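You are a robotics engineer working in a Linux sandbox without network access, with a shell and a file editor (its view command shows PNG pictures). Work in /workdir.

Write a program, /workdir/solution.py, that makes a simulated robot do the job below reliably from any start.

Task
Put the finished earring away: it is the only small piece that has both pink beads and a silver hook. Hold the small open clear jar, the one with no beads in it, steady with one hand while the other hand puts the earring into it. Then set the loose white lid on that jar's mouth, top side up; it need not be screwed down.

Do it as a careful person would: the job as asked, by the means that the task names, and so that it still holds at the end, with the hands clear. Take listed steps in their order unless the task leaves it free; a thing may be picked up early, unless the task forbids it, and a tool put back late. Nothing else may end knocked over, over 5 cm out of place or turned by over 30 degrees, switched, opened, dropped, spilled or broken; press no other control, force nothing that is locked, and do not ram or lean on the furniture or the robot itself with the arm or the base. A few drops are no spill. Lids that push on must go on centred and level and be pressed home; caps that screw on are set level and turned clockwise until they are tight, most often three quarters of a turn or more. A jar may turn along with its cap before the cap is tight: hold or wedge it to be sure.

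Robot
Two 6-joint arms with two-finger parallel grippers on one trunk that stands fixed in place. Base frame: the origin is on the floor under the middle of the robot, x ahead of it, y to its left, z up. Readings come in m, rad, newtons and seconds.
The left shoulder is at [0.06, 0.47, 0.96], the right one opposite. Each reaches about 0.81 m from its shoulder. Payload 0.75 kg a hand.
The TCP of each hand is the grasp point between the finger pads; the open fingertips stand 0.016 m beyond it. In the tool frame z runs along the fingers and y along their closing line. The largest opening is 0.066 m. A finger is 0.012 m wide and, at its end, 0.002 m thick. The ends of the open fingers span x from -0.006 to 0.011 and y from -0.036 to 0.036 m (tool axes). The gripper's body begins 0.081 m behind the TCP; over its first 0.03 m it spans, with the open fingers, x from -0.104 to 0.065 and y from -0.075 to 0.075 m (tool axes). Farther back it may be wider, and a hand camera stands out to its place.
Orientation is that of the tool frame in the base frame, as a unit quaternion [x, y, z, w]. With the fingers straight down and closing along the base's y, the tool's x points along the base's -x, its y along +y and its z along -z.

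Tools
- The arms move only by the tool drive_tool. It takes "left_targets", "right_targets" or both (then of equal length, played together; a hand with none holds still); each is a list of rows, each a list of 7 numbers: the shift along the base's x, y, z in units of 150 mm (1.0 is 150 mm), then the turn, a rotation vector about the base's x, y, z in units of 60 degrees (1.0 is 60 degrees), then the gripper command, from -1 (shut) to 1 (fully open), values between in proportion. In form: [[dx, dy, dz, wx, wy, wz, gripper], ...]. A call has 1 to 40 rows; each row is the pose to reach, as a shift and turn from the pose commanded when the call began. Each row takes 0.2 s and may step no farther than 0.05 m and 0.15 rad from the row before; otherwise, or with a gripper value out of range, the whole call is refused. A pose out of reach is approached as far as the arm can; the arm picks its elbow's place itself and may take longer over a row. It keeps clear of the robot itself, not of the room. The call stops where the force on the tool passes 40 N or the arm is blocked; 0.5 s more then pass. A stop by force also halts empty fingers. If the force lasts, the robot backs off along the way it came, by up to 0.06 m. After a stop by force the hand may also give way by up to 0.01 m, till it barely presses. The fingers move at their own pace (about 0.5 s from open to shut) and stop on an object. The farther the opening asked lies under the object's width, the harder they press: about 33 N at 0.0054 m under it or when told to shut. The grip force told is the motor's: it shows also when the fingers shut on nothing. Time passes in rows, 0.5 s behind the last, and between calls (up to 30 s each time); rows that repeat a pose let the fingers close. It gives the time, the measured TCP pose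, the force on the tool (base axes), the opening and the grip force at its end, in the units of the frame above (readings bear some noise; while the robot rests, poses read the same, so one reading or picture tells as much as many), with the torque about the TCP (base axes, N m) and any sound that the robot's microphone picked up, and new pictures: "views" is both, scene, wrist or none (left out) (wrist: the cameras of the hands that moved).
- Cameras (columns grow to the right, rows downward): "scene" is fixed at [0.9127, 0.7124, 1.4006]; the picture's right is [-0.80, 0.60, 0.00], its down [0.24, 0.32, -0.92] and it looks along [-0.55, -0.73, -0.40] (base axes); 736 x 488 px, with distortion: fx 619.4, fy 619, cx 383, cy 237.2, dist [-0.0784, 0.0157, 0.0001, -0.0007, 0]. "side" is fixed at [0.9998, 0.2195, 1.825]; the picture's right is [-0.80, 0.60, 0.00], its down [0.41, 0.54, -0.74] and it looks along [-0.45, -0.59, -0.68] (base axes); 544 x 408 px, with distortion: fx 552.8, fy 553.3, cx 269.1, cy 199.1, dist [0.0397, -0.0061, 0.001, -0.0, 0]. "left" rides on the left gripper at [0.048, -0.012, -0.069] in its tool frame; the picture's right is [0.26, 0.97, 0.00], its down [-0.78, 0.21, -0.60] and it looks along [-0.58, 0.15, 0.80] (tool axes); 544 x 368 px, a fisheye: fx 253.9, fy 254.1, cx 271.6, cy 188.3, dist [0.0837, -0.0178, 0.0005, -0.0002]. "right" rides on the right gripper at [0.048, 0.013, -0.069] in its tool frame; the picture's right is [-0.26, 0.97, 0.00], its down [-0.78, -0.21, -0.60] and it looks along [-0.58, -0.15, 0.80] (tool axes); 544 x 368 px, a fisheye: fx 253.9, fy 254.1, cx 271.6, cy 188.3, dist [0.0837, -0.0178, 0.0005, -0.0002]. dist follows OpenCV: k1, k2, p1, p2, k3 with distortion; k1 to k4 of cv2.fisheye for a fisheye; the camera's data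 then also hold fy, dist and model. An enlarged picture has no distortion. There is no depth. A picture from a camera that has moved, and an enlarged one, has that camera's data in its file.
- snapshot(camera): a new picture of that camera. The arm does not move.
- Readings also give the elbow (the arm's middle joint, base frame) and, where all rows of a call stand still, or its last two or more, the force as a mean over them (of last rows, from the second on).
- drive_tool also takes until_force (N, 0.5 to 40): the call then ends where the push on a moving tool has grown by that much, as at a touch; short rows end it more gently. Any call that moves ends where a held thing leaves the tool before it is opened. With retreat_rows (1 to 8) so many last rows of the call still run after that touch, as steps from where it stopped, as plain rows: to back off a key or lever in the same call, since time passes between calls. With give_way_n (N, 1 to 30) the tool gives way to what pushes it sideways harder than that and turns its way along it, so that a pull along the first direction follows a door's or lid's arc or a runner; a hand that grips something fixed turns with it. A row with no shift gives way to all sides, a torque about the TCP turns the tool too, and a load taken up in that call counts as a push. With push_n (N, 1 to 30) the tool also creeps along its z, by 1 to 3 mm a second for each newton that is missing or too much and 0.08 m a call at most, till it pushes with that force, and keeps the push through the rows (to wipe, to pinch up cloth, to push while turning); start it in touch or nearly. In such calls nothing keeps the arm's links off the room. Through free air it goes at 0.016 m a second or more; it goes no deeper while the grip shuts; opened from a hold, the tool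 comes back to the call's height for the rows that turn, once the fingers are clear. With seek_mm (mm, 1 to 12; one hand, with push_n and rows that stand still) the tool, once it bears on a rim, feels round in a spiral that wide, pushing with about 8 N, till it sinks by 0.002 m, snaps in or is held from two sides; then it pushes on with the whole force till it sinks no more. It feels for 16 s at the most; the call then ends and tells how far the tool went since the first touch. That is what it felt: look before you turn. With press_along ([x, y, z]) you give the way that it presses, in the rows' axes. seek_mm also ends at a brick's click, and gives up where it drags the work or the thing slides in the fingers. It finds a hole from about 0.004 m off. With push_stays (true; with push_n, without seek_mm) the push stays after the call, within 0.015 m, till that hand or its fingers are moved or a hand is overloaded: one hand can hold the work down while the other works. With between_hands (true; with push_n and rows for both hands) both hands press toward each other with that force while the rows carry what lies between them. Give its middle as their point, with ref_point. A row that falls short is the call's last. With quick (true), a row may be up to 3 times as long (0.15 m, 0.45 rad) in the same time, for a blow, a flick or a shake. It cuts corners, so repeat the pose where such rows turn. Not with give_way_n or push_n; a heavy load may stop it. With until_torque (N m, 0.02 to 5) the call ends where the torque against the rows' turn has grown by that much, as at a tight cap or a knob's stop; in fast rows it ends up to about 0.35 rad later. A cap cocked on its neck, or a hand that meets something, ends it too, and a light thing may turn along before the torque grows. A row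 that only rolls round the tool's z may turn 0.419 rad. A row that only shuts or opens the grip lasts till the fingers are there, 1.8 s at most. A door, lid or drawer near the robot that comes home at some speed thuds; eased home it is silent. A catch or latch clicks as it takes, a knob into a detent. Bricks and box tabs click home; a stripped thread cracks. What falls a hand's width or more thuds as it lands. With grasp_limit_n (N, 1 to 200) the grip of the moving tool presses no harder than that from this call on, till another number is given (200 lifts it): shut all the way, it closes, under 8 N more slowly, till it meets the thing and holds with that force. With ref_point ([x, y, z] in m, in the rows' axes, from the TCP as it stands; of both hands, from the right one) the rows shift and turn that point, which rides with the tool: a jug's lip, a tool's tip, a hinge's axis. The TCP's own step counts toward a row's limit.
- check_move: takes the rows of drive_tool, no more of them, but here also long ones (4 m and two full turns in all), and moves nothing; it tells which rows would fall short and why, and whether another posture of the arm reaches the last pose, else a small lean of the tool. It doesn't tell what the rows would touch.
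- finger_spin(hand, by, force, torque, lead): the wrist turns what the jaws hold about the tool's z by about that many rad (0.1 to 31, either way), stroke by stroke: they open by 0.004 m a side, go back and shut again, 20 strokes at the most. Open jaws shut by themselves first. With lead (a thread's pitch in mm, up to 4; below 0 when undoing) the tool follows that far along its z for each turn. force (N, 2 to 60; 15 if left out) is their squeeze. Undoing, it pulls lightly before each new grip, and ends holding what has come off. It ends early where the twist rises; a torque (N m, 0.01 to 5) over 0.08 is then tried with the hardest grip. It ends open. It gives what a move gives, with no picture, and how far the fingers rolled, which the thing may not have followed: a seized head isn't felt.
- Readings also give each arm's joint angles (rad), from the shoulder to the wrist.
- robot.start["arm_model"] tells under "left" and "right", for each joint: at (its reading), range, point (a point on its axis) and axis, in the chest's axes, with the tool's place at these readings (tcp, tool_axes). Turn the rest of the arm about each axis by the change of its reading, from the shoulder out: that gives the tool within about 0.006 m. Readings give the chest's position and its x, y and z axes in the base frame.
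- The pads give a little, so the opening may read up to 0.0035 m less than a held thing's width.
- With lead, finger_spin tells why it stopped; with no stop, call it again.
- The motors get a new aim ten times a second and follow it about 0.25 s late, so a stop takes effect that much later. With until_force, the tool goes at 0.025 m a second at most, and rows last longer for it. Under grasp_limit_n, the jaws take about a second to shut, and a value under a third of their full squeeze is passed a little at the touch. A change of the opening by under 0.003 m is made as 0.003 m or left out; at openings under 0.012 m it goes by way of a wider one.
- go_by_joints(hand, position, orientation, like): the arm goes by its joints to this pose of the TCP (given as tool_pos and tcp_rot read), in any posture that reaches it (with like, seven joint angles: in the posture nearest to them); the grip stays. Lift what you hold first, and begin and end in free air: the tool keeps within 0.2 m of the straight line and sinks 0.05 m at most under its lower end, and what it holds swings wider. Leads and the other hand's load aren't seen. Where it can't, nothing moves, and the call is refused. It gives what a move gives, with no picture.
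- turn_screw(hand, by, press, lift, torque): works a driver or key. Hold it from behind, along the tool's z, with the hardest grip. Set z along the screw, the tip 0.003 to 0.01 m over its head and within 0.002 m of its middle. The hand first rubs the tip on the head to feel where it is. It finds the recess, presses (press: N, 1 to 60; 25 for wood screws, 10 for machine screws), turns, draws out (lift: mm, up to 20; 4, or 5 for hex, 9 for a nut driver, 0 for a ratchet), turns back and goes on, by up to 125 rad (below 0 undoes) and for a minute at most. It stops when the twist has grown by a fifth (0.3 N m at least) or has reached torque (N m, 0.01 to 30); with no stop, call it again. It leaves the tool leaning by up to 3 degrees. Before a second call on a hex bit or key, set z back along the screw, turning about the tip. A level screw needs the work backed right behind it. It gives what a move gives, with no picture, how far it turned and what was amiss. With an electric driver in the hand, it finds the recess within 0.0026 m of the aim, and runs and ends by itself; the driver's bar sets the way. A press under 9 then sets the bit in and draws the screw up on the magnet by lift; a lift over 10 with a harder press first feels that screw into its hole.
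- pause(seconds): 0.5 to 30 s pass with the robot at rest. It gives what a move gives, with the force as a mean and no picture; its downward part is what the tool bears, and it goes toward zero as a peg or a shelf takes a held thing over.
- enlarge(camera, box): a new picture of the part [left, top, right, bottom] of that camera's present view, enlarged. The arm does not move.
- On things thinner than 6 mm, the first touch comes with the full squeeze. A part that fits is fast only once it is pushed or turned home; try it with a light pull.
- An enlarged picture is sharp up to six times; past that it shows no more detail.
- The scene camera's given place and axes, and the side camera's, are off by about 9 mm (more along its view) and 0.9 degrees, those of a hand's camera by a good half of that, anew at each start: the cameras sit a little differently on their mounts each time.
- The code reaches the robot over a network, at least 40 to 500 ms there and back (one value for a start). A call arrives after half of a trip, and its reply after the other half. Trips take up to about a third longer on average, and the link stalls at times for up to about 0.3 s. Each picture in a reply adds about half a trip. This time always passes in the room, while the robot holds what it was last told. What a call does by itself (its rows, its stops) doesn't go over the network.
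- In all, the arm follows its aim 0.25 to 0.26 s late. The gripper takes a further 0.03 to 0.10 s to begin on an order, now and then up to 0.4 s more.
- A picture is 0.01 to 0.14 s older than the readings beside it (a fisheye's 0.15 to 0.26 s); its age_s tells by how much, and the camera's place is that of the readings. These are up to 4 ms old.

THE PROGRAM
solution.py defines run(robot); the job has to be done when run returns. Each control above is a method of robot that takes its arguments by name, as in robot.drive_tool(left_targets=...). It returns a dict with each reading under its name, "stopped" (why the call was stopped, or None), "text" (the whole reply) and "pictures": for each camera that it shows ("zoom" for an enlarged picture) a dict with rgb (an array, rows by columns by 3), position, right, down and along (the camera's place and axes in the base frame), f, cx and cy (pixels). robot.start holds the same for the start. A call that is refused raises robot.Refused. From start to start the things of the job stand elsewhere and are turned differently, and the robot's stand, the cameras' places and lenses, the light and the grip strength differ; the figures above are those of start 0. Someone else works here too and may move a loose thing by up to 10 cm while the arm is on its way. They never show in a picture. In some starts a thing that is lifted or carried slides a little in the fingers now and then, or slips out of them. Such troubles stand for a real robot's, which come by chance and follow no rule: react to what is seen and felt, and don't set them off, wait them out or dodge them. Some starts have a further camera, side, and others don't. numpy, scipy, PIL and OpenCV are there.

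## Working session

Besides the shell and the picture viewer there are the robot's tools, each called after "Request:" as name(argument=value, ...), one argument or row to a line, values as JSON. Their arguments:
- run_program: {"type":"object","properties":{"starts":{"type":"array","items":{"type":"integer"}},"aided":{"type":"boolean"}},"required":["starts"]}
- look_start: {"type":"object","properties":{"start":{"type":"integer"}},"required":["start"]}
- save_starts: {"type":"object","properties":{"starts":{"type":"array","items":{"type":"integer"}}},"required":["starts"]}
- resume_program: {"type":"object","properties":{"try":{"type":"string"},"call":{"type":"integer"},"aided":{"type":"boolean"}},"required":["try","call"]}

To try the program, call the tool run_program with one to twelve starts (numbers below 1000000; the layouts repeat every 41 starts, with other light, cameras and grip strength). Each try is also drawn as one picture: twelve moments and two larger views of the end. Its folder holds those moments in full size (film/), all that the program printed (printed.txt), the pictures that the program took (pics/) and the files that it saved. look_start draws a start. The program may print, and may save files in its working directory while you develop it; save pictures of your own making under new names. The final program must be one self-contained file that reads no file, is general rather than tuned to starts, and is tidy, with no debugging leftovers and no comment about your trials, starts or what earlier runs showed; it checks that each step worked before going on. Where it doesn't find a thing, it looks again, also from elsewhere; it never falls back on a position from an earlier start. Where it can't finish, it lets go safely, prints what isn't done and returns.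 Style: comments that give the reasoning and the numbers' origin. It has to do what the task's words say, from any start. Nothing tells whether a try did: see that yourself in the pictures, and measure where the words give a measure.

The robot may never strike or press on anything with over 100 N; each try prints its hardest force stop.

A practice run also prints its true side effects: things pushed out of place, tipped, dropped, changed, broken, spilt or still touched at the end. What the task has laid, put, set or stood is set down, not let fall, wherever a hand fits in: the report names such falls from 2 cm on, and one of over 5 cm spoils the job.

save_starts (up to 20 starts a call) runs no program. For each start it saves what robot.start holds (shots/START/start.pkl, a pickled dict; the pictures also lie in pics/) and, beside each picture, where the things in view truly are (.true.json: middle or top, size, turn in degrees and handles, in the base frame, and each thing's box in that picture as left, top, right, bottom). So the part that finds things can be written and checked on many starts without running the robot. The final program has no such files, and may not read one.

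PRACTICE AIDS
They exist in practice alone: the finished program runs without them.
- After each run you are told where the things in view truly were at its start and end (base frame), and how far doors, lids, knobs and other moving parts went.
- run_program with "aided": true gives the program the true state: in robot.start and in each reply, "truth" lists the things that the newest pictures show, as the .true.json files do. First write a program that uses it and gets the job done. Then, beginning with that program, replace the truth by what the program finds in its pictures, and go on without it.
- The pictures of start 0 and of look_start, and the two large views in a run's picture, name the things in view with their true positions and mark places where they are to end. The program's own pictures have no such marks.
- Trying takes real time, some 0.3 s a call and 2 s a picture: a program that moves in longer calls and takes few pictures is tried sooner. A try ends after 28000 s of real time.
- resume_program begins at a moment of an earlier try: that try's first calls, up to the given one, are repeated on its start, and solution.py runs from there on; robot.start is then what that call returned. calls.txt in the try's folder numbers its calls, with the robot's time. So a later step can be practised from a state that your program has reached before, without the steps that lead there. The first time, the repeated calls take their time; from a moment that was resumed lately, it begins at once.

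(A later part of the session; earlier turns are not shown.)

```bash
cd /workdir && echo full > dev/mode && wc -l dev/final.py && sed -n 1,420p dev/final.py
```

```text
1408 dev/final.py
"""Puts the finished earring into the empty jar and sets the loose lid on it.

The hands truly lie some millimetres and degrees off their readings, more than the jar's neck forgives. So each hand
camera is first calibrated against its own fingers, and every exact move is aimed with a close picture from the hand
that makes it: camera and fingers share the error, and it drops out.

1. One hand pinches the earring by its beads, so that the hook hangs ahead of the fingers.
2. The other hand holds the jar while the earring is lowered into it. A jar that only one arm reaches is brought
   nearer along the bench, or else handed over and held in the air.
3. The lid comes in tilted, slides until it catches on the neck and is let go there, so the neck itself centres it.

Each step is checked by sight or touch, and is started over if the check fails. Lengths are in m, angles in rad.
A pose is a position and `axes`, a matrix with the frame's axes as its columns.
"""
from collections import namedtuple
from contextlib import suppress
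from itertools import product

import cv2
import numpy as np
from scipy import ndimage
from scipy.optimize import least_squares
from scipy.spatial.transform import Rotation

MM = 0.001
DEG = np.pi / 180
UP = np.array([0.0, 0.0, 1.0])
ANGLES = np.arange(90) * 4 * DEG

# ---- The things; their sizes are measured in enlarged pictures.
# The clear jar (58 mm high, 46 mm wide) is known by the white ring under its neck, and its place is the middle of that
# ring's top. The lid's place is the middle of its top, the earring's the middle of its beads.
BENCH = 0.76  # the bench top; exact heights come from the size of a circle in the picture, or from a touch
NECK = 12.4 * MM  # the neck's rim over the ring
MOUTH = 17 * MM  # the neck's inner radius
SEAT = 18.5 * MM  # the top of the seated lid over the ring
BEAD = 3 * MM  # the beads' middle over the bench
PIVOT = 7.9 * MM  # from the beads' middle to the loop in which the hook swings
HOOK = 0.96 * MM * np.array([0, 3.8, 9 + 2.7j, 10.2 + 7j, 12.5 + 9.9j, 15.5 + 10.3j, 18.5 + 8j, 20.2 + 3.5j, 21.7,
                             29.4 - 6.6j])  # the wire, traced from that loop on, as x + iy
# What the gripper may read on each thing: its width, less the 3.5 mm that the pads give.
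WIDTHS = {"earring": (3 * MM, 8 * MM), "jar": (36 * MM, 49 * MM), "lid": (40 * MM, 49 * MM)}

# A round thing is a set of circles. `height` counts from the thing's place. A rounded edge shows `rounding` outside its
# circle. Outward, the picture gets brighter (sign 1), darker (-1) or either (0). Of some circles only the near half (1)
# or the far half (-1) shows. In the shade of a hand, an edge may be brighter or darker than what lies behind it.
Edge = namedtuple("Edge", "radius height rounding sign half")
Round = namedtuple("Round", "name height edges")
JAR = Round("jar", 45.6 * MM, [Edge(21.2 * MM, -1.15 * MM, 1.15 * MM, -1, 0), Edge(19.5 * MM, 0, 0, 1, 0)])
SHADED_JAR = JAR._replace(edges=[edge._replace(sign=0) for edge in JAR.edges])
JAR_AND_RIM = JAR._replace(edges=SHADED_JAR.edges + [Edge(17.65 * MM, NECK, 0, 1, 1), Edge(18.35 * MM, NECK, 0, -1, 1)])
LID = Round("lid", 12 * MM, [Edge(21.3 * MM, -MM, 0.8 * MM, -1, 0)])
SHADED_LID = LID._replace(edges=[Edge(21.3 * MM, -MM, 0.9 * MM, 0, -1), Edge(21.4 * MM, -0.2 * MM, 0, 0, 1),
                                 Edge(22.2 * MM, -12 * MM, 0, 0, 1)])

# ---- The robot.
OPEN = 0.066  # the largest opening
TIPS = np.array([3.7 * MM, 0, 16 * MM])  # between the fingertips, in the tool frame, as the hand cameras show them
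TIP_HALF = 4.8 * MM  # half a fingertip's width
PADS = TIPS - [0, 0, 7 * MM]  # where the pads meet the jar
# The joints count as in Arm.joints. Their limits are the arm model's, narrowed to keep off a straight elbow or wrist.
LIMITS = np.array([[-3.05, 0.153, 0.25, -3.05, 0.2, -3.05], [3.05, 3.19, 2.91, 3.05, 2.2, 3.05]])
SLACK = np.array([3.5, 21, 7, 3, 5, 3]) * 0.001  # how far friction leaves each joint short of its command, as read

# ---- The way of working.
CARRY = BENCH + 0.105  # fingertips at this height take the lid or the dangling earring over the jars
SEARCH = BENCH + 0.16  # from here a hand camera shows the 10 cm by which a thing may be moved
LOOKS = (0, 0), (60, 30), (-60, 30)  # (aside, slant) in degrees: a clear jar may show poorly from one side
SHARED = 0.68  # up to this far from its shoulder, an arm reaches the bench with its elbow well bent
MEETING = np.array([0.34, 0, BENCH + 0.14])  # a place in the air that both arms reach from the side
# Grips of the jar: the hand's leans in degrees, the best first, and the pads' depth under the ring. A hand at the ring
# leaves the foot free for the other one.
BY_BODY = (55, 50, 60), 22 * MM
BY_FOOT = (55, 50, 60), 30 * MM
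BY_RING = (40,), 0.0
TILT = 14 * DEG  # puts one edge of the lid 5 mm over the neck's rim and the other 5 mm under it


class Trouble(Exception):
    """A step has not worked out."""


class NotFound(Trouble):
    """A search of the whole bench was fruitless."""


# ======================================================= Geometry

def unit(v):
    return v / np.linalg.norm(v, axis=-1, keepdims=True)


def level(v):
    return unit(v * [1, 1, 0])


def heading(angle):
    return np.array([np.cos(angle), np.sin(angle), 0.0])


def bearing(v):
    return np.arctan2(v[1], v[0])


def apart(a, b):
    """The distance of two points, seen from above."""
    return np.hypot(*(a - b)[:2])


def turn(vector):
    return Rotation.from_rotvec(vector).as_matrix()


def rotvec(matrix):
    return Rotation.from_matrix(matrix).as_rotvec()


def about(axis, angle):
    """The turn about x, y or z (0, 1, 2)."""
    c, s = np.cos(angle), np.sin(angle)
    i, j = (axis + 1) % 3, (axis + 2) % 3
    matrix = np.eye(3)
    matrix[i, i], matrix[i, j], matrix[j, i], matrix[j, j] = c, -s, s, c
    return matrix


def spokes(axis):
    """Unit vectors all round a nearly upright axis."""
    first = unit(np.cross([0, 1, 0], axis))
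    return np.cos(ANGLES)[:, None] * first + np.sin(ANGLES)[:, None] * np.cross(axis, first)


def cylinder(top, axis, radius, length):
    rim = top + radius * spokes(axis)
    return np.vstack([rim, rim - length * axis])


def cheapest(options):
    """Of tuples that begin with a cost, the one with the least."""
    return min(options, key=lambda option: option[0])


def best(options):
    """The cheapest option without its cost, which has to be finite."""
    cost, *choice = cheapest(options)
    if not np.isfinite(cost):
        raise Trouble("no pose is in reach")
    return choice


def shortfall(value, wanted, least):
    """A cost: 0 from the wanted value up, 1 at the least one, infinite below that."""
    return np.inf if value < least else (max(0, wanted - value) / (wanted - least)) ** 2


# ======================================================= Pictures

class View:
    """A hand camera's picture, fisheye or enlarged, with the camera's pose."""

    def __init__(self, picture, position, axes):
        self.position, self.axes = position, axes
        self.rgb = picture["rgb"].astype(np.float32)
        self.grey = self.rgb.mean(2)
        self.f = np.array([picture["f"], picture.get("fy", picture["f"])])
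        self.centre = np.array([picture["cx"], picture["cy"]])
        self.fisheye = picture["dist"] if picture.get("model") == "fisheye" else None

    def project(self, points):
        p = (points - self.position) @ self.axes
        if self.fisheye is None:
            scale = 1 / np.maximum(p[..., 2], 1e-6)
        else:
            radius = np.hypot(p[..., 0], p[..., 1]) + 1e-12
            angle = np.arctan2(radius, p[..., 2])
            scale = angle * np.polyval([*self.fisheye[::-1], 1], angle ** 2) / radius
        return self.centre + self.f * p[..., :2] * scale[..., None]

    def on_level(self, point, height):
        """Where the line of sight through the point has that height."""
        ray = point - self.position
        return self.position + ray * (height - self.position[2]) / ray[2]

    def silhouette(self, body):
        """A mask of the picture for the convex hull of some points."""
        hull = cv2.convexHull(np.clip(self.project(body), -5000, 5000).astype(np.int32))
        return cv2.fillConvexPoly(np.zeros(self.grey.shape, np.float32), hull, 1)

    def brightness(self, hidden=()):
        """Log brightness, whose steps don't depend on the light; NaN on the black fingers and on `hidden` bodies."""
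        size = max(3, int(self.f[0] / 60) | 1)  # dark things under a degree wide are wires or edges, not fingers
        dark = (self.grey < 0.45 * np.percentile(self.grey, 80)).astype(np.uint8)
        dark = cv2.morphologyEx(dark, cv2.MORPH_OPEN, np.ones((size, size)))
        dark = sum((self.silhouette(body) for body in hidden), cv2.dilate(dark, np.ones((size + 2, size + 2))))
        smooth = cv2.GaussianBlur(self.grey, (0, 0), max(0.6, self.f[0] / 600))
        return np.where(dark == 0, np.log(smooth + 5), np.nan).astype(np.float32)

    def pinkness(self):
        """How much red and blue both exceed green; the bench's own white takes out the camera's colour cast."""
        white = np.median(self.rgb[self.grey > np.percentile(self.grey, 60)], 0)
        rgb = cv2.GaussianBlur(self.rgb / white, (0, 0), 0.8) + 0.1
        return np.log(np.minimum(rgb[..., 0], rgb[..., 2]) / rgb[..., 1]).astype(np.float32)


class TopView:
    """A square of a plane, in cells that are `step` wide, on which things have their true shape and size."""

    def __init__(self, view, centre, half, step, axes=np.eye(3)):
        self.step, self.middle = step, int(half / step)
        ticks = np.arange(-self.middle, self.middle + 1) * step
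        x, y = np.meshgrid(ticks, ticks)
        self.points = centre + np.stack([x, y, 0 * x], -1) @ axes.T
        self.pixels = view.project(self.points)

    def of(self, image):
        return sample(image, self.pixels)


def sample(image, pixels):
    """The image's values at the pixels; NaN outside it."""
    uv = np.clip(pixels, -9, 9999).astype(np.float32)
    return cv2.remap(image, uv[..., 0], uv[..., 1], cv2.INTER_LINEAR, borderValue=np.nan)


def outward_normals(view, points, inner_points):
    """A curve's pixels, and its normals in the picture that point away from the inner points."""
    pixels = view.project(points)
    normals = unit(np.gradient(pixels, axis=0)[:, ::-1] * [1, -1])
    return pixels, normals * np.sign(((pixels - view.project(inner_points)) * normals).sum())


def find_edges(image, pixels, normals, reach, sign=1):
    """The steepest step in brightness along each normal, to a fraction of a pixel, and its strength (NaN if hidden)."""
    steps = np.linspace(-1, 1, max(17, int(8 * reach) | 1)) * reach
    rise = np.gradient(sample(image, pixels[:, None] + steps[None, :, None] * normals[:, None]), steps, axis=1)
    seen = np.isfinite(rise).all(1)
    rise = np.nan_to_num(sign * rise if sign else np.abs(rise))
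    peak, top = rise.argmax(1), rise.max(1)
    excess = rise - 0.6 * top[:, None]
    humps = np.cumsum(excess < 0, 1)
    weights = np.clip(excess, 0, None) * (humps == np.take_along_axis(humps, peak[:, None], 1))
    offsets = (weights * steps).sum(1) / (weights.sum(1) + 1e-9)
    inside = (peak > 0) & (peak < len(steps) - 1)
    return pixels + offsets[:, None] * normals, np.where(seen, top * inside, np.nan)


# ======================================================= The hand

def finger_edges(width):
    """(points, way into the finger) of the edges that a hand camera sees, in the tool frame, traced in its pictures."""
    edges = []
    for side in (1, -1):
        front, back = (TIPS + [x, side * width / 2, 0] for x in (TIP_HALF, -TIP_HALF))
        edges.append((front + (back - front) * np.linspace(0.2, 0.8, 6)[:, None], [0, side, 0]))
        depth = np.linspace(4, 45, 20)[:, None] * MM
        edges.append((back + depth * [-0.355, side * 0.096, -1], [1, side, 0]))
        depth = np.linspace(4, 34, 16)[:, None] * MM
        edges.append((front + [0, side * 2.2 * MM, 0] + depth * [0.207, side * 0.415, -1], [-1, -side, 0]))
    return edges


def calibrate_mount(picture, tool_position, tool_axes, width):
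    """The camera's true pose in the tool frame: the one that puts the fingers' edges where its picture has them."""
    position = tool_axes.T @ (picture["position"] - tool_position)
    axes = tool_axes.T @ turn(rotvec(np.transpose([picture[key] for key in ("right", "down", "along")])))
    view = View(picture, position, axes)
    image = cv2.GaussianBlur(view.grey, (0, 0), 0.6)
    edges = finger_edges(width)
    points = np.vstack([edge for edge, _ in edges])

    def move_camera(x):
        view.position, view.axes = position + x[:3], turn(x[3:]) @ axes

    x = np.zeros(6)
    for reach in (40, 25, 12, 5, 4):  # pixels, from coarse to fine
        move_camera(x)
        curves = [outward_normals(view, edge, edge + MM * np.array(inward)) for edge, inward in edges]
        pixels, normals = map(np.vstack, zip(*curves))
        found, strength = find_edges(image, pixels, normals, reach)

        def misfit(x):
            # The fingers hardly tell a turn from a shift, so the turn is held to its stated half degree.
            move_camera(x)
            gaps = ((view.project(points) - found) * normals).sum(1)[strength > 6]
            return np.r_[gaps, x[:3] / 0.02, x[3:] / (0.01 if reach < 10 else 0.002)]
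        x = least_squares(misfit, x, loss="cauchy", f_scale=reach / 10, x_scale=0.01).x
    move_camera(x)
    return view.position, view.axes


def finger_points(width, depths):
    """The fingers' outer corners at these depths behind the tips, in the tool frame. They taper as in finger_edges."""
    return TIPS + [(x, side * (width / 2 + 2.2 * MM + 0.415 * min(depth, 0.06)), -depth)
                   for depth in depths for side in (1, -1)
                   for x in (-TIP_HALF - 0.42 * min(depth, 0.06), TIP_HALF + 0.207 * depth)]


def hand_points(width):
    """The hand's outline from the tips back, in the tool frame: fingers, rail, camera, motor and wrist."""
    rail = [(x, y, depth) for x in (-0.025, 0.04) for y in np.linspace(-0.075, 0.075, 7) for depth in (0.088, 0.115)]
    profile = [(0.048, 0.08), (0.065, 0.09), (0.065, 0.12),  # the body's stated bounds, its shape as in pictures
               (-0.055, 0.095), (-0.075, 0.104), (-0.093, 0.113), (-0.104, 0.133)]
    body = [(x, y, depth) for y in (-0.022, 0, 0.022) for x, depth in profile]
    wrist = [(*0.04 * heading(angle)[:2], depth) for angle in ANGLES[::15] for depth in (0.15, 0.19, 0.23)]
    behind = np.array(rail + body + wrist) * [1, 1, -1] + [0, 0, TIPS[2]]
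    return np.vstack([finger_points(width, np.linspace(0, 0.088, 9)), behind])


def clearance(points, posts):
    """The least distance from upright posts (top, radius) and from the robot's platform (to x 0.16, up to z 0.87)."""
    gaps = [np.hypot(np.maximum(0, points[:, 0] - 0.16), np.maximum(0, points[:, 2] - 0.87)).min()]
    for top, radius in posts:
        aside = np.linalg.norm(points[:, :2] - top[:2], axis=1) - radius
        gaps.append(np.hypot(np.maximum(0, aside), np.maximum(0, points[:, 2] - top[2])).min())
    return min(gaps)


def stance(facing, lean=0.0, sway=0.0):
    """Tool axes, fingers down, with the camera's side toward the bearing `facing`; the hand leans to that side."""
    return about(2, facing) @ about(0, sway) @ about(1, lean) @ np.diag([1.0, -1.0, -1.0])


# ======================================================= Seeing the jar and the lid

Fit = namedtuple("Fit", "centre axis quality seen")  # the shares of the outline that match, and that are in sight


def round_candidates(view, image, thing, around, wide):
    """(score, centre, axis) of circles like the thing's, the best first. Their size tells how near they are."""
    if wide:
        half, step, tilts, scales = 0.3, MM, [0], 1.07 ** np.arange(-2, 3)
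    else:  # the hand may be tilted 6 degrees against its reading
        half, step, tilts, scales = 0.08, 0.6 * MM, [-0.1, 0, 0.1], 1.06 ** np.arange(-5, 6)
    ticks = np.arange(-int(0.033 / step), int(0.033 / step) + 1) * step
    offsets = ticks + 1j * ticks[:, None]
    kernels = []
    for scale in scales:
        kernel = 0
        for edge in thing.edges:
            band = np.exp(-0.5 * ((abs(offsets) - scale * (edge.radius + edge.rounding)) / (0.8 * MM)) ** 2)
            kernel += edge.sign * band / band.sum() / len(thing.edges)
        kernels.append(kernel * np.exp(1j * np.angle(offsets)))
    found = []
    for tilt in product(tilts, tilts, [0]):
        top = TopView(view, around, half, step, turn(tilt))
        gy, gx = map(np.nan_to_num, np.gradient(cv2.GaussianBlur(top.of(image), (0, 0), 0.7)))
        slope = np.hypot(gx, gy)
        # White on white gives faint edges, so any slope over about 1 % a millimetre counts in full.
        field = slope / (slope + 0.012 * step / MM) * np.exp(1j * np.arctan2(gy, gx))
        scores = [sum(cv2.filter2D(np.float32(part(field)), -1, np.float32(part(kernel)))
                      for part in (np.real, np.imag)) for kernel in kernels]
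        score, which = np.max(scores, 0), np.argmax(scores, 0)
        for peak in zip(*np.nonzero((score == ndimage.maximum_filter(score, int(0.012 / step))) & (score > 0.04))):
            centre = view.position + (top.points[peak] - view.position) / scales[which[peak]]
            found.append((score[peak], centre, turn(tilt) @ UP))
    return sorted(found, key=lambda candidate: -candidate[0])


def circle_edges(view, image, circle, edge, reach):
    """Where the picture has a circle's edge: (pixels, normals, strength a millimetre, pixels a metre across it)."""
    pixels, outward = outward_normals(view, circle, circle.mean(0))
    across = unit(np.cross(np.gradient(circle, axis=0), circle - view.position))
    scale = np.abs(((view.project(circle + 0.1 * MM * across) - pixels) * outward).sum(1)) / (0.1 * MM)
    shift = outward * (edge.rounding * scale)[:, None]
    found, rise = find_edges(image, pixels + shift, outward, max(1.5, reach * scale.mean()), edge.sign)
    return found - shift, outward, rise * scale * MM, scale


def fit_round(view, image, thing, centre, axis, tilt_doubt=0.05, pinned=np.zeros(3), search=2.5 * MM):
    """Moves and tilts the thing until its circles lie on the picture's edges, but not along or toward `pinned`."""
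    rays = spokes(axis)
    frame = np.array([rays[0], np.cross(axis, rays[0])])
    near = np.where(rays @ unit(view.position - centre) > 0.2, 1, -1)
    used = np.concatenate([near * edge.half >= 0 for edge in thing.edges])

    def circles(x):
        tilt = turn(x[3:] @ frame)
        return [x[:3] + (edge.radius * rays + edge.height * axis) @ tilt.T for edge in thing.edges]

    def gaps(x):
        return ((view.project(np.vstack(circles(x))[used]) - found) * normals).sum(1) / scales

    def misfit(x):
        held = (x[:3] - centre) @ pinned / (0.5 * MM), np.cross(x[3:] @ frame, axis) @ pinned / 0.02
        edges = weight * np.arcsinh(gaps(x) / (reach / 5)) / 2  # stray edges count for little
        return np.r_[edges, x[3:] / tilt_doubt, (x[:3] - start[:3]) / 0.02, held]

    start = np.r_[centre, 0, 0]
    for reach in np.geomspace(search, 0.8 * MM, 4):
        parts = [circle_edges(view, image, circle, edge, reach) for circle, edge in zip(circles(start), thing.edges)]
        found, normals, strength, scales = (np.concatenate(part)[used] for part in zip(*parts))
        seen, strength = np.isfinite(strength), np.nan_to_num(strength)
        weight = np.clip(strength / max(np.percentile(strength, 75), 0.02), 0, 1)
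        start = least_squares(misfit, start, x_scale=0.01, loss="soft_l1", f_scale=0.5, max_nfev=12).x
    # An edge matches within 0.3 mm or half a pixel, and in full from a step of 3 % a millimetre on.
    match = (np.abs(gaps(start)) < max(0.3 * MM, 0.5 / scales.mean())) * np.clip(strength / 0.03, 0, 1)
    return Fit(start[:3], turn(start[3:] @ frame) @ axis, match.sum() / max(seen.sum(), 0.6 * len(seen)), seen.mean())


def best_fit(view, image, thing, guesses, **options):
    return max((fit_round(view, image, thing, *guess, **options) for guess in guesses), key=lambda fit: fit.quality)


def is_flat(view, image, fit):
    """True if nothing stands out within the circle: a lid's top, unlike a dish, a jar or the lid's hollow side."""
    values = sample(image, view.project(fit.centre + np.arange(2, 19, 2)[:, None, None] * MM * spokes(fit.axis)))
    return np.mean(np.abs(np.diff(values, axis=0)) > 0.032) < 0.1


def close_fit(view, thing, around, hidden=()):
    """The jar or the lid in a close picture; None unless over half of its outline matches, at about that height."""
    image = view.brightness(hidden)
    guesses = [guess for _, *guess in round_candidates(view, image, thing, around, wide=False)]
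    fits = [fit_round(view, image, thing, *guess) for guess in guesses[:4]]
    if thing is JAR and all(fit.quality < 0.8 for fit in fits):
        fits += [fit_round(view, image, JAR_AND_RIM, *guess) for guess in guesses[:10]]
    fits = [fit for fit in fits if abs(fit.centre[2] - around[2]) < 0.03
            and (fit.quality > 0.52 if thing is JAR else fit.quality > 0.6 and is_flat(view, image, fit))]
    return max(fits, key=lambda fit: fit.quality, default=None)
```

```bash
cd /workdir && sed -n 420,900p dev/final.py
```

```text
def plumb(fit, point):
    """The middle of an upright thing, as a hand with this point has to go to it.

    The thing's tilt in the picture is truly the hand's own error; turning it back about the hand takes the error out.
    """
    return point + turn(np.cross(fit.axis, UP)) @ (fit.centre - point)


# ======================================================= Seeing the earring

def pink_spots(view, around, half):
    """(centre, bearing of the long axis, area times pinkness) of the bead-sized pink spots on the level of `around`."""
    top = TopView(view, around, half, MM if half > 0.07 else 0.25 * MM)
    pink = np.nan_to_num(top.of(view.pinkness()))
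    labels, _ = ndimage.label(pink > 0.03)  # just over the pictures' grain
    spots = []
    for number, box in enumerate(ndimage.find_objects(labels), 1):
        values = np.where(labels[box] == number, pink[box], 0)
        inside = values > 0.45 * values.max()
        area = inside.sum() * top.step ** 2
        if 15 * MM ** 2 < area < 150 * MM ** 2 and values.max() > 0.045:
            points = top.points[box][inside]
            long_axis = np.linalg.eigh(np.cov(points[:, :2].T))[1][:, 1]
            spots.append((points.mean(0), bearing(long_axis), area * values.max()))
    return spots


def pink_amount(view, body):
    """Area times pinkness, as for the spots, within the outline of a convex body."""
    pink = view.pinkness() * view.silhouette(body)
    return pink[pink > 0.04].sum() * (np.linalg.norm(body.mean(0) - view.position) / view.f[0]) ** 2


def wire_map(view, top, hidden):
    """From 0 to 1, how near a thin line is; silver wire shows darker or brighter than the bench."""
    grey = cv2.GaussianBlur(np.log(np.nan_to_num(top.of(view.grey)) + 5).astype(np.float32), (0, 0), 1.0)
    disc = cv2.getStructuringElement(cv2.MORPH_ELLIPSE, (11, 11))  # 2 mm, wider than the wire
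    ridge = np.maximum(*(cv2.morphologyEx(grey, kind, disc) for kind in (cv2.MORPH_BLACKHAT, cv2.MORPH_TOPHAT)))
    ridge = np.clip((ridge - 2 * np.median(ridge)) / 0.1, 0, 1) * np.isfinite(top.of(view.brightness(hidden)))
    return cv2.GaussianBlur(cv2.dilate(ridge, np.ones((5, 5))), (0, 0), 2.0)


def fit_hook(view, centre, angle, hidden):
    """Tries the hook at both ends of the beads, bent to either side and swung to every angle.

    Gives the share of it that lies on wire, the share of wire in its surroundings (clutter matches any hook), the
    bearing from the beads to the hook, and the side that the hook bends to.
    """
    top = TopView(view, centre - 2 * MM * UP, 0.045, 0.2 * MM)
    lines = wire_map(view, top, hidden)

    def on_wire(points):
        cells = (np.rint(part / top.step).astype(int) + top.middle for part in (points.imag, points.real))
        return lines[tuple(np.clip(cell, 0, 2 * top.middle) for cell in cells)]

    def grid(ticks):
        return (ticks + 1j * ticks[:, None]).ravel()

    lengths = np.r_[0, np.cumsum(abs(np.diff(HOOK)))]
    swings = np.exp(1j * np.arange(-130, 131, 2)[:, None] * DEG)
    hooks = PIVOT + np.interp(np.linspace(2 * MM, lengths[-1], 50), lengths, HOOK) * swings
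    shifts = grid(np.linspace(-1.4, 1.4, 5) * MM)[:, None, None]
    fits = []
    for end, side, scale in product((angle, angle + np.pi), (1, -1), (0.93, 1.0, 1.07)):
        wires = ((scale * (hooks if side > 0 else hooks.conj()) + shifts) * np.exp(1j * end)).reshape(-1, 50)
        cover = on_wire(wires).mean(1)
        fits.append((cover.max(), end, side, wires[cover.argmax()]))
    cover, end, side, wire = max(fits, key=lambda fit: fit[0])
    around = grid(np.arange(-40, 41) * MM)
    beads = np.linspace(-9, 8, 9) * MM * np.exp(1j * end)
    distance = np.minimum(abs(around[:, None] - wire).min(1), abs(around[:, None] - beads).min(1) - 2 * MM)
    return cover, on_wire(around[(3 * MM < distance) & (distance < 8 * MM)]).mean(), end, side


def sightings(view):
    """For each thing, (likeness, place) of what looks like it in a wide picture. Only a close look makes sure."""
    middle = view.on_level(view.position + view.axes @ [0, -0.3, 1], BENCH)  # the fingers fill the picture's foot
    image = view.brightness()

    def rounds(thing):
        around = middle + thing.height * UP
        fits = [(score, fit_round(view, image, thing, *guess))
                for score, *guess in round_candidates(view, image, thing, around, wide=True)[:7]]
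        return [(score * fit.quality, view.on_level(fit.centre, around[2]))
                for score, fit in fits if abs(fit.centre[2] - around[2]) < 0.045]

    def without(found, least, rivals, most):
        return [(likeness, place) for likeness, place in found if likeness > least
                and not any(rival > most and apart(place, other) < 0.04 for rival, other in rivals)]

    # Ring and lid are equally wide, so each is dropped where the other matches well. The earring's pink comes to about
    # 5.3 square millimetres, and it lies alone, unlike the beads in a dish.
    jars, lids = rounds(JAR), rounds(LID)
    spots = pink_spots(view, middle + BEAD * UP, 0.3)
    earrings = [(np.exp(-abs(np.log(amount / (5.3 * MM ** 2)))) / sum(apart(place, p) < 0.1 for p, *_ in spots), place)
                for place, _, amount in spots if amount > 2 * MM ** 2]
    return {"jar": without(jars, 0.09, lids, 0.5), "lid": without(lids, 0.25, jars, 0.2), "earring": earrings}


# ======================================================= An arm

# A held thing in the tool frame: its place (the earring's is its loop), its axis, and the side to which a hook's tail
# hangs.
Grasp = namedtuple("Grasp", "point axis tail", defaults=[None, None])


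class Arm:
    """Moves one arm to the millimetre in spite of its soft joints, and takes its pictures."""

    def __init__(self, robot, side):
        self.robot, self.side = robot, side
        model = robot.start["arm_model"][side]
        shoulder, elbow, wrist = (np.array(model["point"][k]) for k in (1, 3, 5))
        self.shoulder = shoulder + robot.start["chest position"]
        self.outward = np.sign(shoulder[1])
        self.upper, self.fore, self.hand = map(np.linalg.norm, (elbow - shoulder, wrist - elbow, model["tcp"] - wrist))
        self.read(robot.start)
        self.aim = self.position, self.axes  # the pose last commanded
        self.lag = np.array([-SLACK, SLACK])  # command less reading, after a joint has moved down, and up
        self.opening = self.width  # the opening to command
        self.load, self.grasp = None, None  # the name of what is held, and how
        self.origins = {}  # the poses in which things were taken off the bench
        self.setbacks = []  # the joint positions in which steps have failed
        self.first_picture = robot.start["pictures"][side]
        self.mount = calibrate_mount(self.first_picture, self.position, self.axes, self.width)

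    def read(self, reply):
        self.position = np.array(reply[self.side + "_tool_pos"])
        self.axes = Rotation.from_quat(reply[self.side + "_tcp_rot"]).as_matrix()
        self.width = reply[self.side + "_gripper_width"]
        self.q = self.joints(self.position, self.axes)

    def at(self, point):
        """Where a point of the tool frame is."""
        return self.position + self.axes @ point

    # ---- Kinematics

    def joints(self, position, axes):
        """Elbow up: the arm's bearing, the upper arm's rise, the elbow's bend; the wrist's roll, bend and roll."""
        wrist = position - self.hand * axes[:, 2] - self.shoulder
        span = np.linalg.norm(wrist)
        swing, rise = bearing(wrist), np.arcsin(wrist[2] / span)
        upper, fore = (np.arccos(np.clip((a * a + span * span - b * b) / (2 * a * span), -1, 1))
                       for a, b in ((self.upper, self.fore), (self.fore, self.upper)))
        m = (about(2, swing) @ about(1, np.pi / 2 - rise + fore)).T @ axes
        return np.array([swing, rise + upper, upper + fore,
                         bearing(m[:, 2]), np.arccos(np.clip(m[2, 2], -1, 1)), np.arctan2(m[2, 1], -m[2, 0])])

    def pose(self, q):
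        upper, fore = (about(2, q[0]) @ about(1, np.pi / 2 - rise) for rise in (q[1], q[1] - q[2]))
        axes = fore @ about(2, q[3]) @ about(1, q[4]) @ about(2, q[5])
        return self.shoulder + self.upper * upper[:, 2] + self.fore * fore[:, 2] + self.hand * axes[:, 2], axes

    def strain(self, position, axes, rise=0.0, margin=0.2):
        """A cost of the pose and of the way up from it: for joints near their limits, and for a stretched elbow.

        Postures near one in which a step has failed cost more, so that the next try doesn't fail in the same way.
        """
        q = np.array([self.joints(position + h * UP, axes) for h in np.linspace(0, rise, 3 if rise else 1)])
        if np.ptp(q, axis=0).max() > 1.2:  # the wrist would flip on the way
            return np.inf
        spare = min((q - LIMITS[0]).min(), (LIMITS[1] - q).min())
        shunned = sum(np.exp(-np.sum((q[0] - failed) ** 2) / 0.6 ** 2) for failed in self.setbacks)
        return shortfall(spare, margin, 0.03) + 3 * shortfall(q[0, 2], 0.95, 0.3) + 0.5 * shunned

    def twist(self, position, axes):
        """How far the wrist is rolled."""
        return np.abs(self.joints(position, axes)[[3, 5]]).sum()

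    # ---- Moving

    def drive(self, poses, **options):
        """Commands the poses, in rows just under drive_tool's limits of 0.05 m and 0.15 rad, 40 to a call."""
        path = [self.aim]
        for position, axes in poses:
            shift, twist = position - path[-1][0], rotvec(axes @ path[-1][1].T)
            count = int(max(np.linalg.norm(shift) / 0.045, np.linalg.norm(twist) / 0.14)) + 1
            path += [(position - k / count * shift, turn(-k / count * twist) @ axes) for k in reversed(range(count))]
        grip = np.clip(2 * self.opening / OPEN - 1, -1, 1)
        for first in range(1, len(path), 40):
            part = path[first:first + 40]
            rows = [np.r_[(position - self.aim[0]) / 0.15, rotvec(axes @ self.aim[1].T) / (60 * DEG), grip].tolist()
                    for position, axes in part]
            reply = self.robot.drive_tool(**{self.side + "_targets": rows}, **options)
            self.read(reply)
            self.aim = part[-1]
            reason = reply["stopped"] or next((key for key in reply if "out of reach" in key), None)
            if reason:
                self.aim = self.pose(self.q + self.lag.mean(0))
                raise Trouble(f"the {self.side} hand was stopped: {reason}")

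    def follow(self, path, free=True):
        """Goes through joint positions, commanding each joint ahead by its lag in the way that it moves.

        A move that ends in `free` air then takes that lead back, so that the arm doesn't creep on, and what it missed
        by corrects the lags. Long moves tell of the sag, which shifts both lags; short ones more of the friction.
        """
        start, goal = self.q, path[-1]
        if (goal < LIMITS[0] - 0.1).any() or (goal > LIMITS[1]).any():
            raise Trouble(f"the {self.side} hand cannot get there")
        way, before, aims = np.zeros(6), start, []
        for q in path:
            moving = np.abs(q - before) > 0.0008  # half a millimetre at the hand
            way, before = np.where(moving, np.sign(q - before), way), np.where(moving, q, before)
            aims.append(q + self.lag.mean(0) + way * (self.lag[1] - self.lag[0]) / 2)
        aims += [aims[-1]] * 2 + ([goal + self.lag.mean(0)] if free else [])
        self.drive([self.pose(q) for q in aims])
        if free:
            far = min(1.0, np.abs(goal - start)[:3].max() / 0.1)
            miss = np.clip((0.6 + 0.4 * far) * (goal - self.q), -0.03, 0.03) * np.abs(way)
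            down, up = self.lag + miss * np.where([way < 0, way > 0], 1, far)
            band = np.clip(up - down, 1.4 * SLACK, 2.8 * SLACK)
            self.lag = np.clip(np.where(way > 0, [up - band, up], [down, down + band]), -0.08, 0.08)

    @staticmethod
    def shares(steps):
        """How much of a move is done after each row. The last row is short, so that the arm doesn't overshoot."""
        count = int(steps) + 1
        return np.r_[np.arange(1, count), count - 0.3, count] / count

    def line(self, position, axes=None, step=0.02, free=True):
        shift = position - self.position
        twist = np.zeros(3) if axes is None else rotvec(axes @ self.axes.T)
        shares = self.shares(max(np.linalg.norm(shift) / step, np.linalg.norm(twist) / 0.1))
        self.follow([self.joints(self.position + s * shift, turn(s * twist) @ self.axes) for s in shares], free)

    def swing(self, position, axes):
        """A long move by the joints, which stays within their limits; for the most part as high as its higher end."""
        change = self.joints(position, axes) - self.q
        high = max(self.position[2], position[2])
        path = []
        for s in self.shares(np.abs(change / [0.05, 0.06, 0.08, 0.12, 0.12, 0.12]).max()):
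            q = self.q + s * change
            midway, midway_axes = self.pose(q)
            midway[2] = max(midway[2], np.interp(s, [0, 0.3, 0.7, 1], [self.position[2], high, high, position[2]]))
            path.append(np.r_[self.joints(midway, midway_axes)[:3], q[3:]])
        self.follow(path)

    def place(self, point, target, axes, within=1.2 * MM, tries=3, step=0.015):
        """Brings a point of the tool to the target."""
        for _ in range(tries):
            self.line(target - axes @ point, axes, step)
            if np.linalg.norm(self.at(point) - target) < within:
                break

    def nudge(self, point, target, within=1.1 * MM):
        """The same for the last millimetres. The shoulder, whose friction is the largest, rests; the hand leans."""
        for _ in range(5):
            leant = turn(0.02 * heading(self.q[0] + np.pi / 2)) @ self.axes
            first, second = (self.joints(target - axes @ point, axes) for axes in (self.axes, leant))
            self.follow([first + (second - first) * np.clip((self.q - first)[1] / (second - first)[1], -3, 3)])
            if np.linalg.norm((self.at(point) - target) * [0.6, 0.6, 1]) < within:  # the height matters most
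                break

    def sweep(self, point, distance):
        """A slow move to the side by the first joint alone, which keeps the height exactly."""
        angle = distance / apart(self.at(point), self.shoulder)
        self.follow([self.q + [share * angle, 0, 0, 0, 0, 0] for share in np.linspace(0.2, 1, 5)])

    def touch_down(self, point, target, axes, stride=4 * MM):
        """Lowers the point, plumb over the target, until it gets there or is held up; True if it is held up.

        Friction drowns a light touch in the force reading, but the touch shows as a hand that falls behind.
        """
        height = self.at(point)[2]
        while height > target[2]:
            height -= stride
            before = self.at(point)[2]
            self.line(np.r_[target[:2], height] - axes @ point, axes, stride, free=False)
            if before - self.at(point)[2] < 0.3 * stride and self.at(point)[2] - height > 3 * MM:
                self.rest(2 * MM)
                return True
        self.rest()
        return False

    def rest(self, lift=0.0):
        """Commands the pose that the arm has, so that it presses on nothing."""
        self.drive([self.pose(self.joints(self.position + lift * UP, self.axes) + self.lag.mean(0))] * 2)

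    # ---- Gripping

    def grip(self, opening, **options):
        self.opening = opening
        self.drive([self.aim] * 4, **options)

    def take(self, name, force, grasp):
        """Shuts the fingers, and checks by their width that they hold the thing."""
        self.grip(0, grasp_limit_n=force)
        least, most = WIDTHS[name]
        if not least < self.width < most:
            self.grip(min(OPEN, most + 0.012))
            raise Trouble(f"the {name} is not in the fingers")
        self.load, self.grasp = name, grasp
        if self.position[2] < BENCH + 0.075:
            self.origins[name] = self.position, self.axes

    def release(self, opening):
        self.load = None
        self.grip(opening)

    # ---- Looking

    def vantage(self, target, axes, point, height):
        """The position with the tool's point that high over the target, and the target in sight beside the fingers."""
        eye, ray = self.mount[0] * [1, 0, 1], axes @ [-0.13, 0, 1]
        return target + ray * (height + (axes @ (eye - point))[2]) / ray[2] - axes @ eye

    def view(self, picture=None):
        """The given picture or a new one, with the camera's calibrated pose."""
        picture = picture or self.robot.snapshot(camera=self.side)["pictures"][self.side]
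        return View(picture, self.at(self.mount[0]), self.axes @ self.mount[1])

    def close_view(self, point, radius):
        """An enlarged picture round a point. It is sharp down to a box of about 80 pixels."""
        wide = self.view(self.first_picture)
        size = np.array(wide.grey.shape[::-1])
        half = np.clip(radius / np.linalg.norm(point - wide.position) * wide.f[0], 40, 150)
        middle = np.clip(wide.project(point), half, size - half)
        box = [int(v) for v in np.r_[middle - half, middle + half]]
        return self.view(self.robot.enlarge(camera=self.side, box=box)["pictures"]["zoom"])


# ======================================================= The job

def deepest(axes, loop):
    """How far from the middle of the jar's rim the fingertips go to let the earring go as low as they can.

    The opened fingers keep 2.5 mm from the neck, and the hook's loop (from the tips) stays well within the mouth.
    """
    fingers = (finger_points(11 * MM, np.arange(0, 0.04, 0.002)) - TIPS) @ axes.T
    way = level(axes[:, 2] + 0.01 * axes[:, 0])
    for depth in np.arange(14, -8, -1) * MM:
        options = []
        for shift in np.arange(-8, 9) * MM:
            points = fingers + shift * way - depth * UP
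            inward = MOUTH - np.hypot(points[:, 0], points[:, 1])
            gap = np.where(points[:, 2] < 0, inward, np.hypot(np.maximum(inward, 0), points[:, 2])).min()
            if gap > 2.5 * MM and apart(loop, -shift * way) < 9 * MM:
                options.append((-gap, shift * way - depth * UP))
        if options:
            return best(options)[0]
    return 8 * MM * UP - loop * [1, 1, 0]


class Job:
    """The steps of the job. Each goes on from the present state, so it can be started over after any trouble."""

    def __init__(self, robot):
        self.arms = [Arm(robot, "left"), Arm(robot, "right")]
        self.hints = {name: [] for name in WIDTHS}  # sightings in wide pictures
        self.place = {}  # where each thing was last seen from near, or left
        self.lifter = None  # the arm that took the jar into the air, and has to put it back
        self.empty_pink = None  # the pink in the held jar, just before the earring went to it
        self.troubles = Trouble, robot.Refused, ValueError  # ValueError: a fit that ran away
        for arm in self.arms:
            self.observe(arm.view(arm.first_picture))

    def other(self, arm):
        return self.arms[arm is self.arms[0]]

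    def holding(self, name):
        return next((arm for arm in self.arms if arm.load == name), None)

    def nearest(self, point):
        """The arm to look or work there: the nearer one, but a free one if that reaches."""
        def rank(arm):
            distance = apart(arm.shoulder, point)
            return arm.load == "jar", bool(arm.load) or distance > SHARED + 0.04, distance
        return min(self.arms, key=rank)

    def posts(self, *names):
        """Those of the round things that stand about, as obstacles."""
        return [(self.place[name] + (NECK * UP if name == "jar" else 0), 23 * MM)
                for name in names if name in self.place and not self.holding(name)]

    # ---- Getting about

    def rise(self, arm, height=CARRY):
        """Straight up to carrying height; at the jar, far enough for a dangling hook to clear the neck."""
        tips = arm.at(TIPS)
        if arm.load != "jar" and "jar" in self.place and apart(tips, self.place["jar"]) < 0.05:
            height = max(height, self.place["jar"][2] + 0.06)
        if tips[2] < height - 0.008:
            arm.line(arm.position + (height - tips[2]) * UP)

    def travel(self, arm, position, axes):
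        self.rise(arm)
        arm.swing(position, axes)

    def park(self, arm):
        """High in front of the arm's own shoulder, clear of the bench and of the other arm."""
        position = arm.shoulder + [0.27, -0.08 * arm.outward, 0.06]
        if np.linalg.norm(arm.position - position) > 0.05:
            self.travel(arm, position, stance(np.pi - 0.3 * arm.outward))

    def make_room(self, worker, point):
        """Takes the other hand out of the way. With a load it stays low and over the bench, in case that slips."""
        arm = self.other(worker)
        spot = arm.at(TIPS)
        if not arm.load:
            self.park(arm)
        elif arm.load == "jar":
            if apart(spot, point) < 0.3:
                self.carry_jar(arm, MEETING + [0, 0.22 * arm.outward, 0])
        elif apart(spot, point) < 0.19:  # each hand is 0.15 m wide
            spot[1:] = point[1] + 0.2 * arm.outward, max(spot[2], CARRY)
            stances = {lean: stance(bearing(arm.shoulder - spot), lean * DEG) for lean in range(0, 50, 5)}
            axes, = best([(lean / 20 + arm.strain(spot - axes @ TIPS, axes), axes) for lean, axes in stances.items()])
            self.travel(arm, spot - axes @ TIPS, axes)

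    def look_from(self, arm, position, axes):
        """Takes the camera there, with the fingers empty and open so that they hide little."""
        if arm.load:
            self.set_down(arm)
        self.make_room(arm, position)
        arm.opening = OPEN
        there = np.linalg.norm(position - arm.position) < 0.03 and np.linalg.norm(rotvec(axes @ arm.axes.T)) < 0.2
        if not there or arm.width < 0.06:
            self.travel(arm, position, axes)

    def hover(self, arm, point, aside=0, slant=0):
        """Looks at the point from above, turned aside and slanted by about so many degrees."""
        options = []
        for lean, facing in product(range(0, 60, 5), range(-90, 120, 30)):
            axes = stance(bearing(arm.shoulder - point) + facing * DEG, lean * DEG)
            position = arm.vantage(point, axes, TIPS, SEARCH - point[2])
            cost = abs(lean - slant) / 30 + abs(facing - aside) / 90 + arm.strain(position, axes)
            options.append((cost, position, axes))
        self.look_from(arm, *best(options))

    def set_down(self, arm):
        """Takes the load back to where it was picked up, or beside that place if the jar now stands there."""
        origin, axes = arm.origins[arm.load]
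        outline = hand_points(OPEN) @ axes.T
        spots = [origin + way * heading(angle) for way in (0, 0.02, 0.04, 0.06) for angle in ANGLES[::10]]
        position, = best([(apart(spot, origin) - 3 * min(clearance(spot + outline, self.posts("jar")), 0.02), spot)
                          for spot in spots])
        self.make_room(arm, position)
        self.travel(arm, position + 0.09 * UP, axes)
        arm.line(position + 0.015 * UP, axes)
        arm.touch_down(np.zeros(3), position - 0.015 * UP, axes)
        self.place[arm.load] = arm.at(arm.grasp.point)
        arm.release(min(OPEN, arm.width + 0.02))
        self.rise(arm)

    # ---- Finding things

    def observe(self, view):
        """Notes what a wide picture shows within the arms' reach."""
        seen = sightings(view)
        for name, found in seen.items():
            self.hints[name] += [(likeness, place) for likeness, place in found
                                 if any(apart(arm.shoulder, place) < 0.7 for arm in self.arms)]
        return seen

    def measure_round(self, arm, thing, guess, radius=0.055, hidden=()):
        fit = close_fit(arm.close_view(guess, radius), thing, guess, hidden)
        if not fit:
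            raise Trouble(f"the {thing.name} is not where it was")
        self.place[thing.name] = fit.centre
        return fit

    def measure_earring(self, arm, guess, strict=False):
        """The beads' middle, the bearing of the hook and the side that it bends to.

        A strict look tells the earring from other beads, and wants most of a hook in clean surroundings; later ones
        only follow it, while the fingers hide more and more of it.
        """
        view = arm.close_view(guess, 0.05)
        hidden = [cylinder(top, UP, radius + MM, top[2] - BENCH) for top, radius in self.posts("jar") if strict]
        fits = []
        for centre, angle, _ in pink_spots(view, guess, 0.035):
            cover, clutter, direction, side = fit_hook(view, centre, angle, hidden)
            fits.append((2.5 * clutter * strict - cover, centre, direction, side))
        if not fits or -cheapest(fits)[0] < (0.62 if strict else 0.4):
            raise Trouble("the earring is not where it was")
        self.place["earring"], direction, side = best(fits)
        return self.place["earring"], direction, side
```

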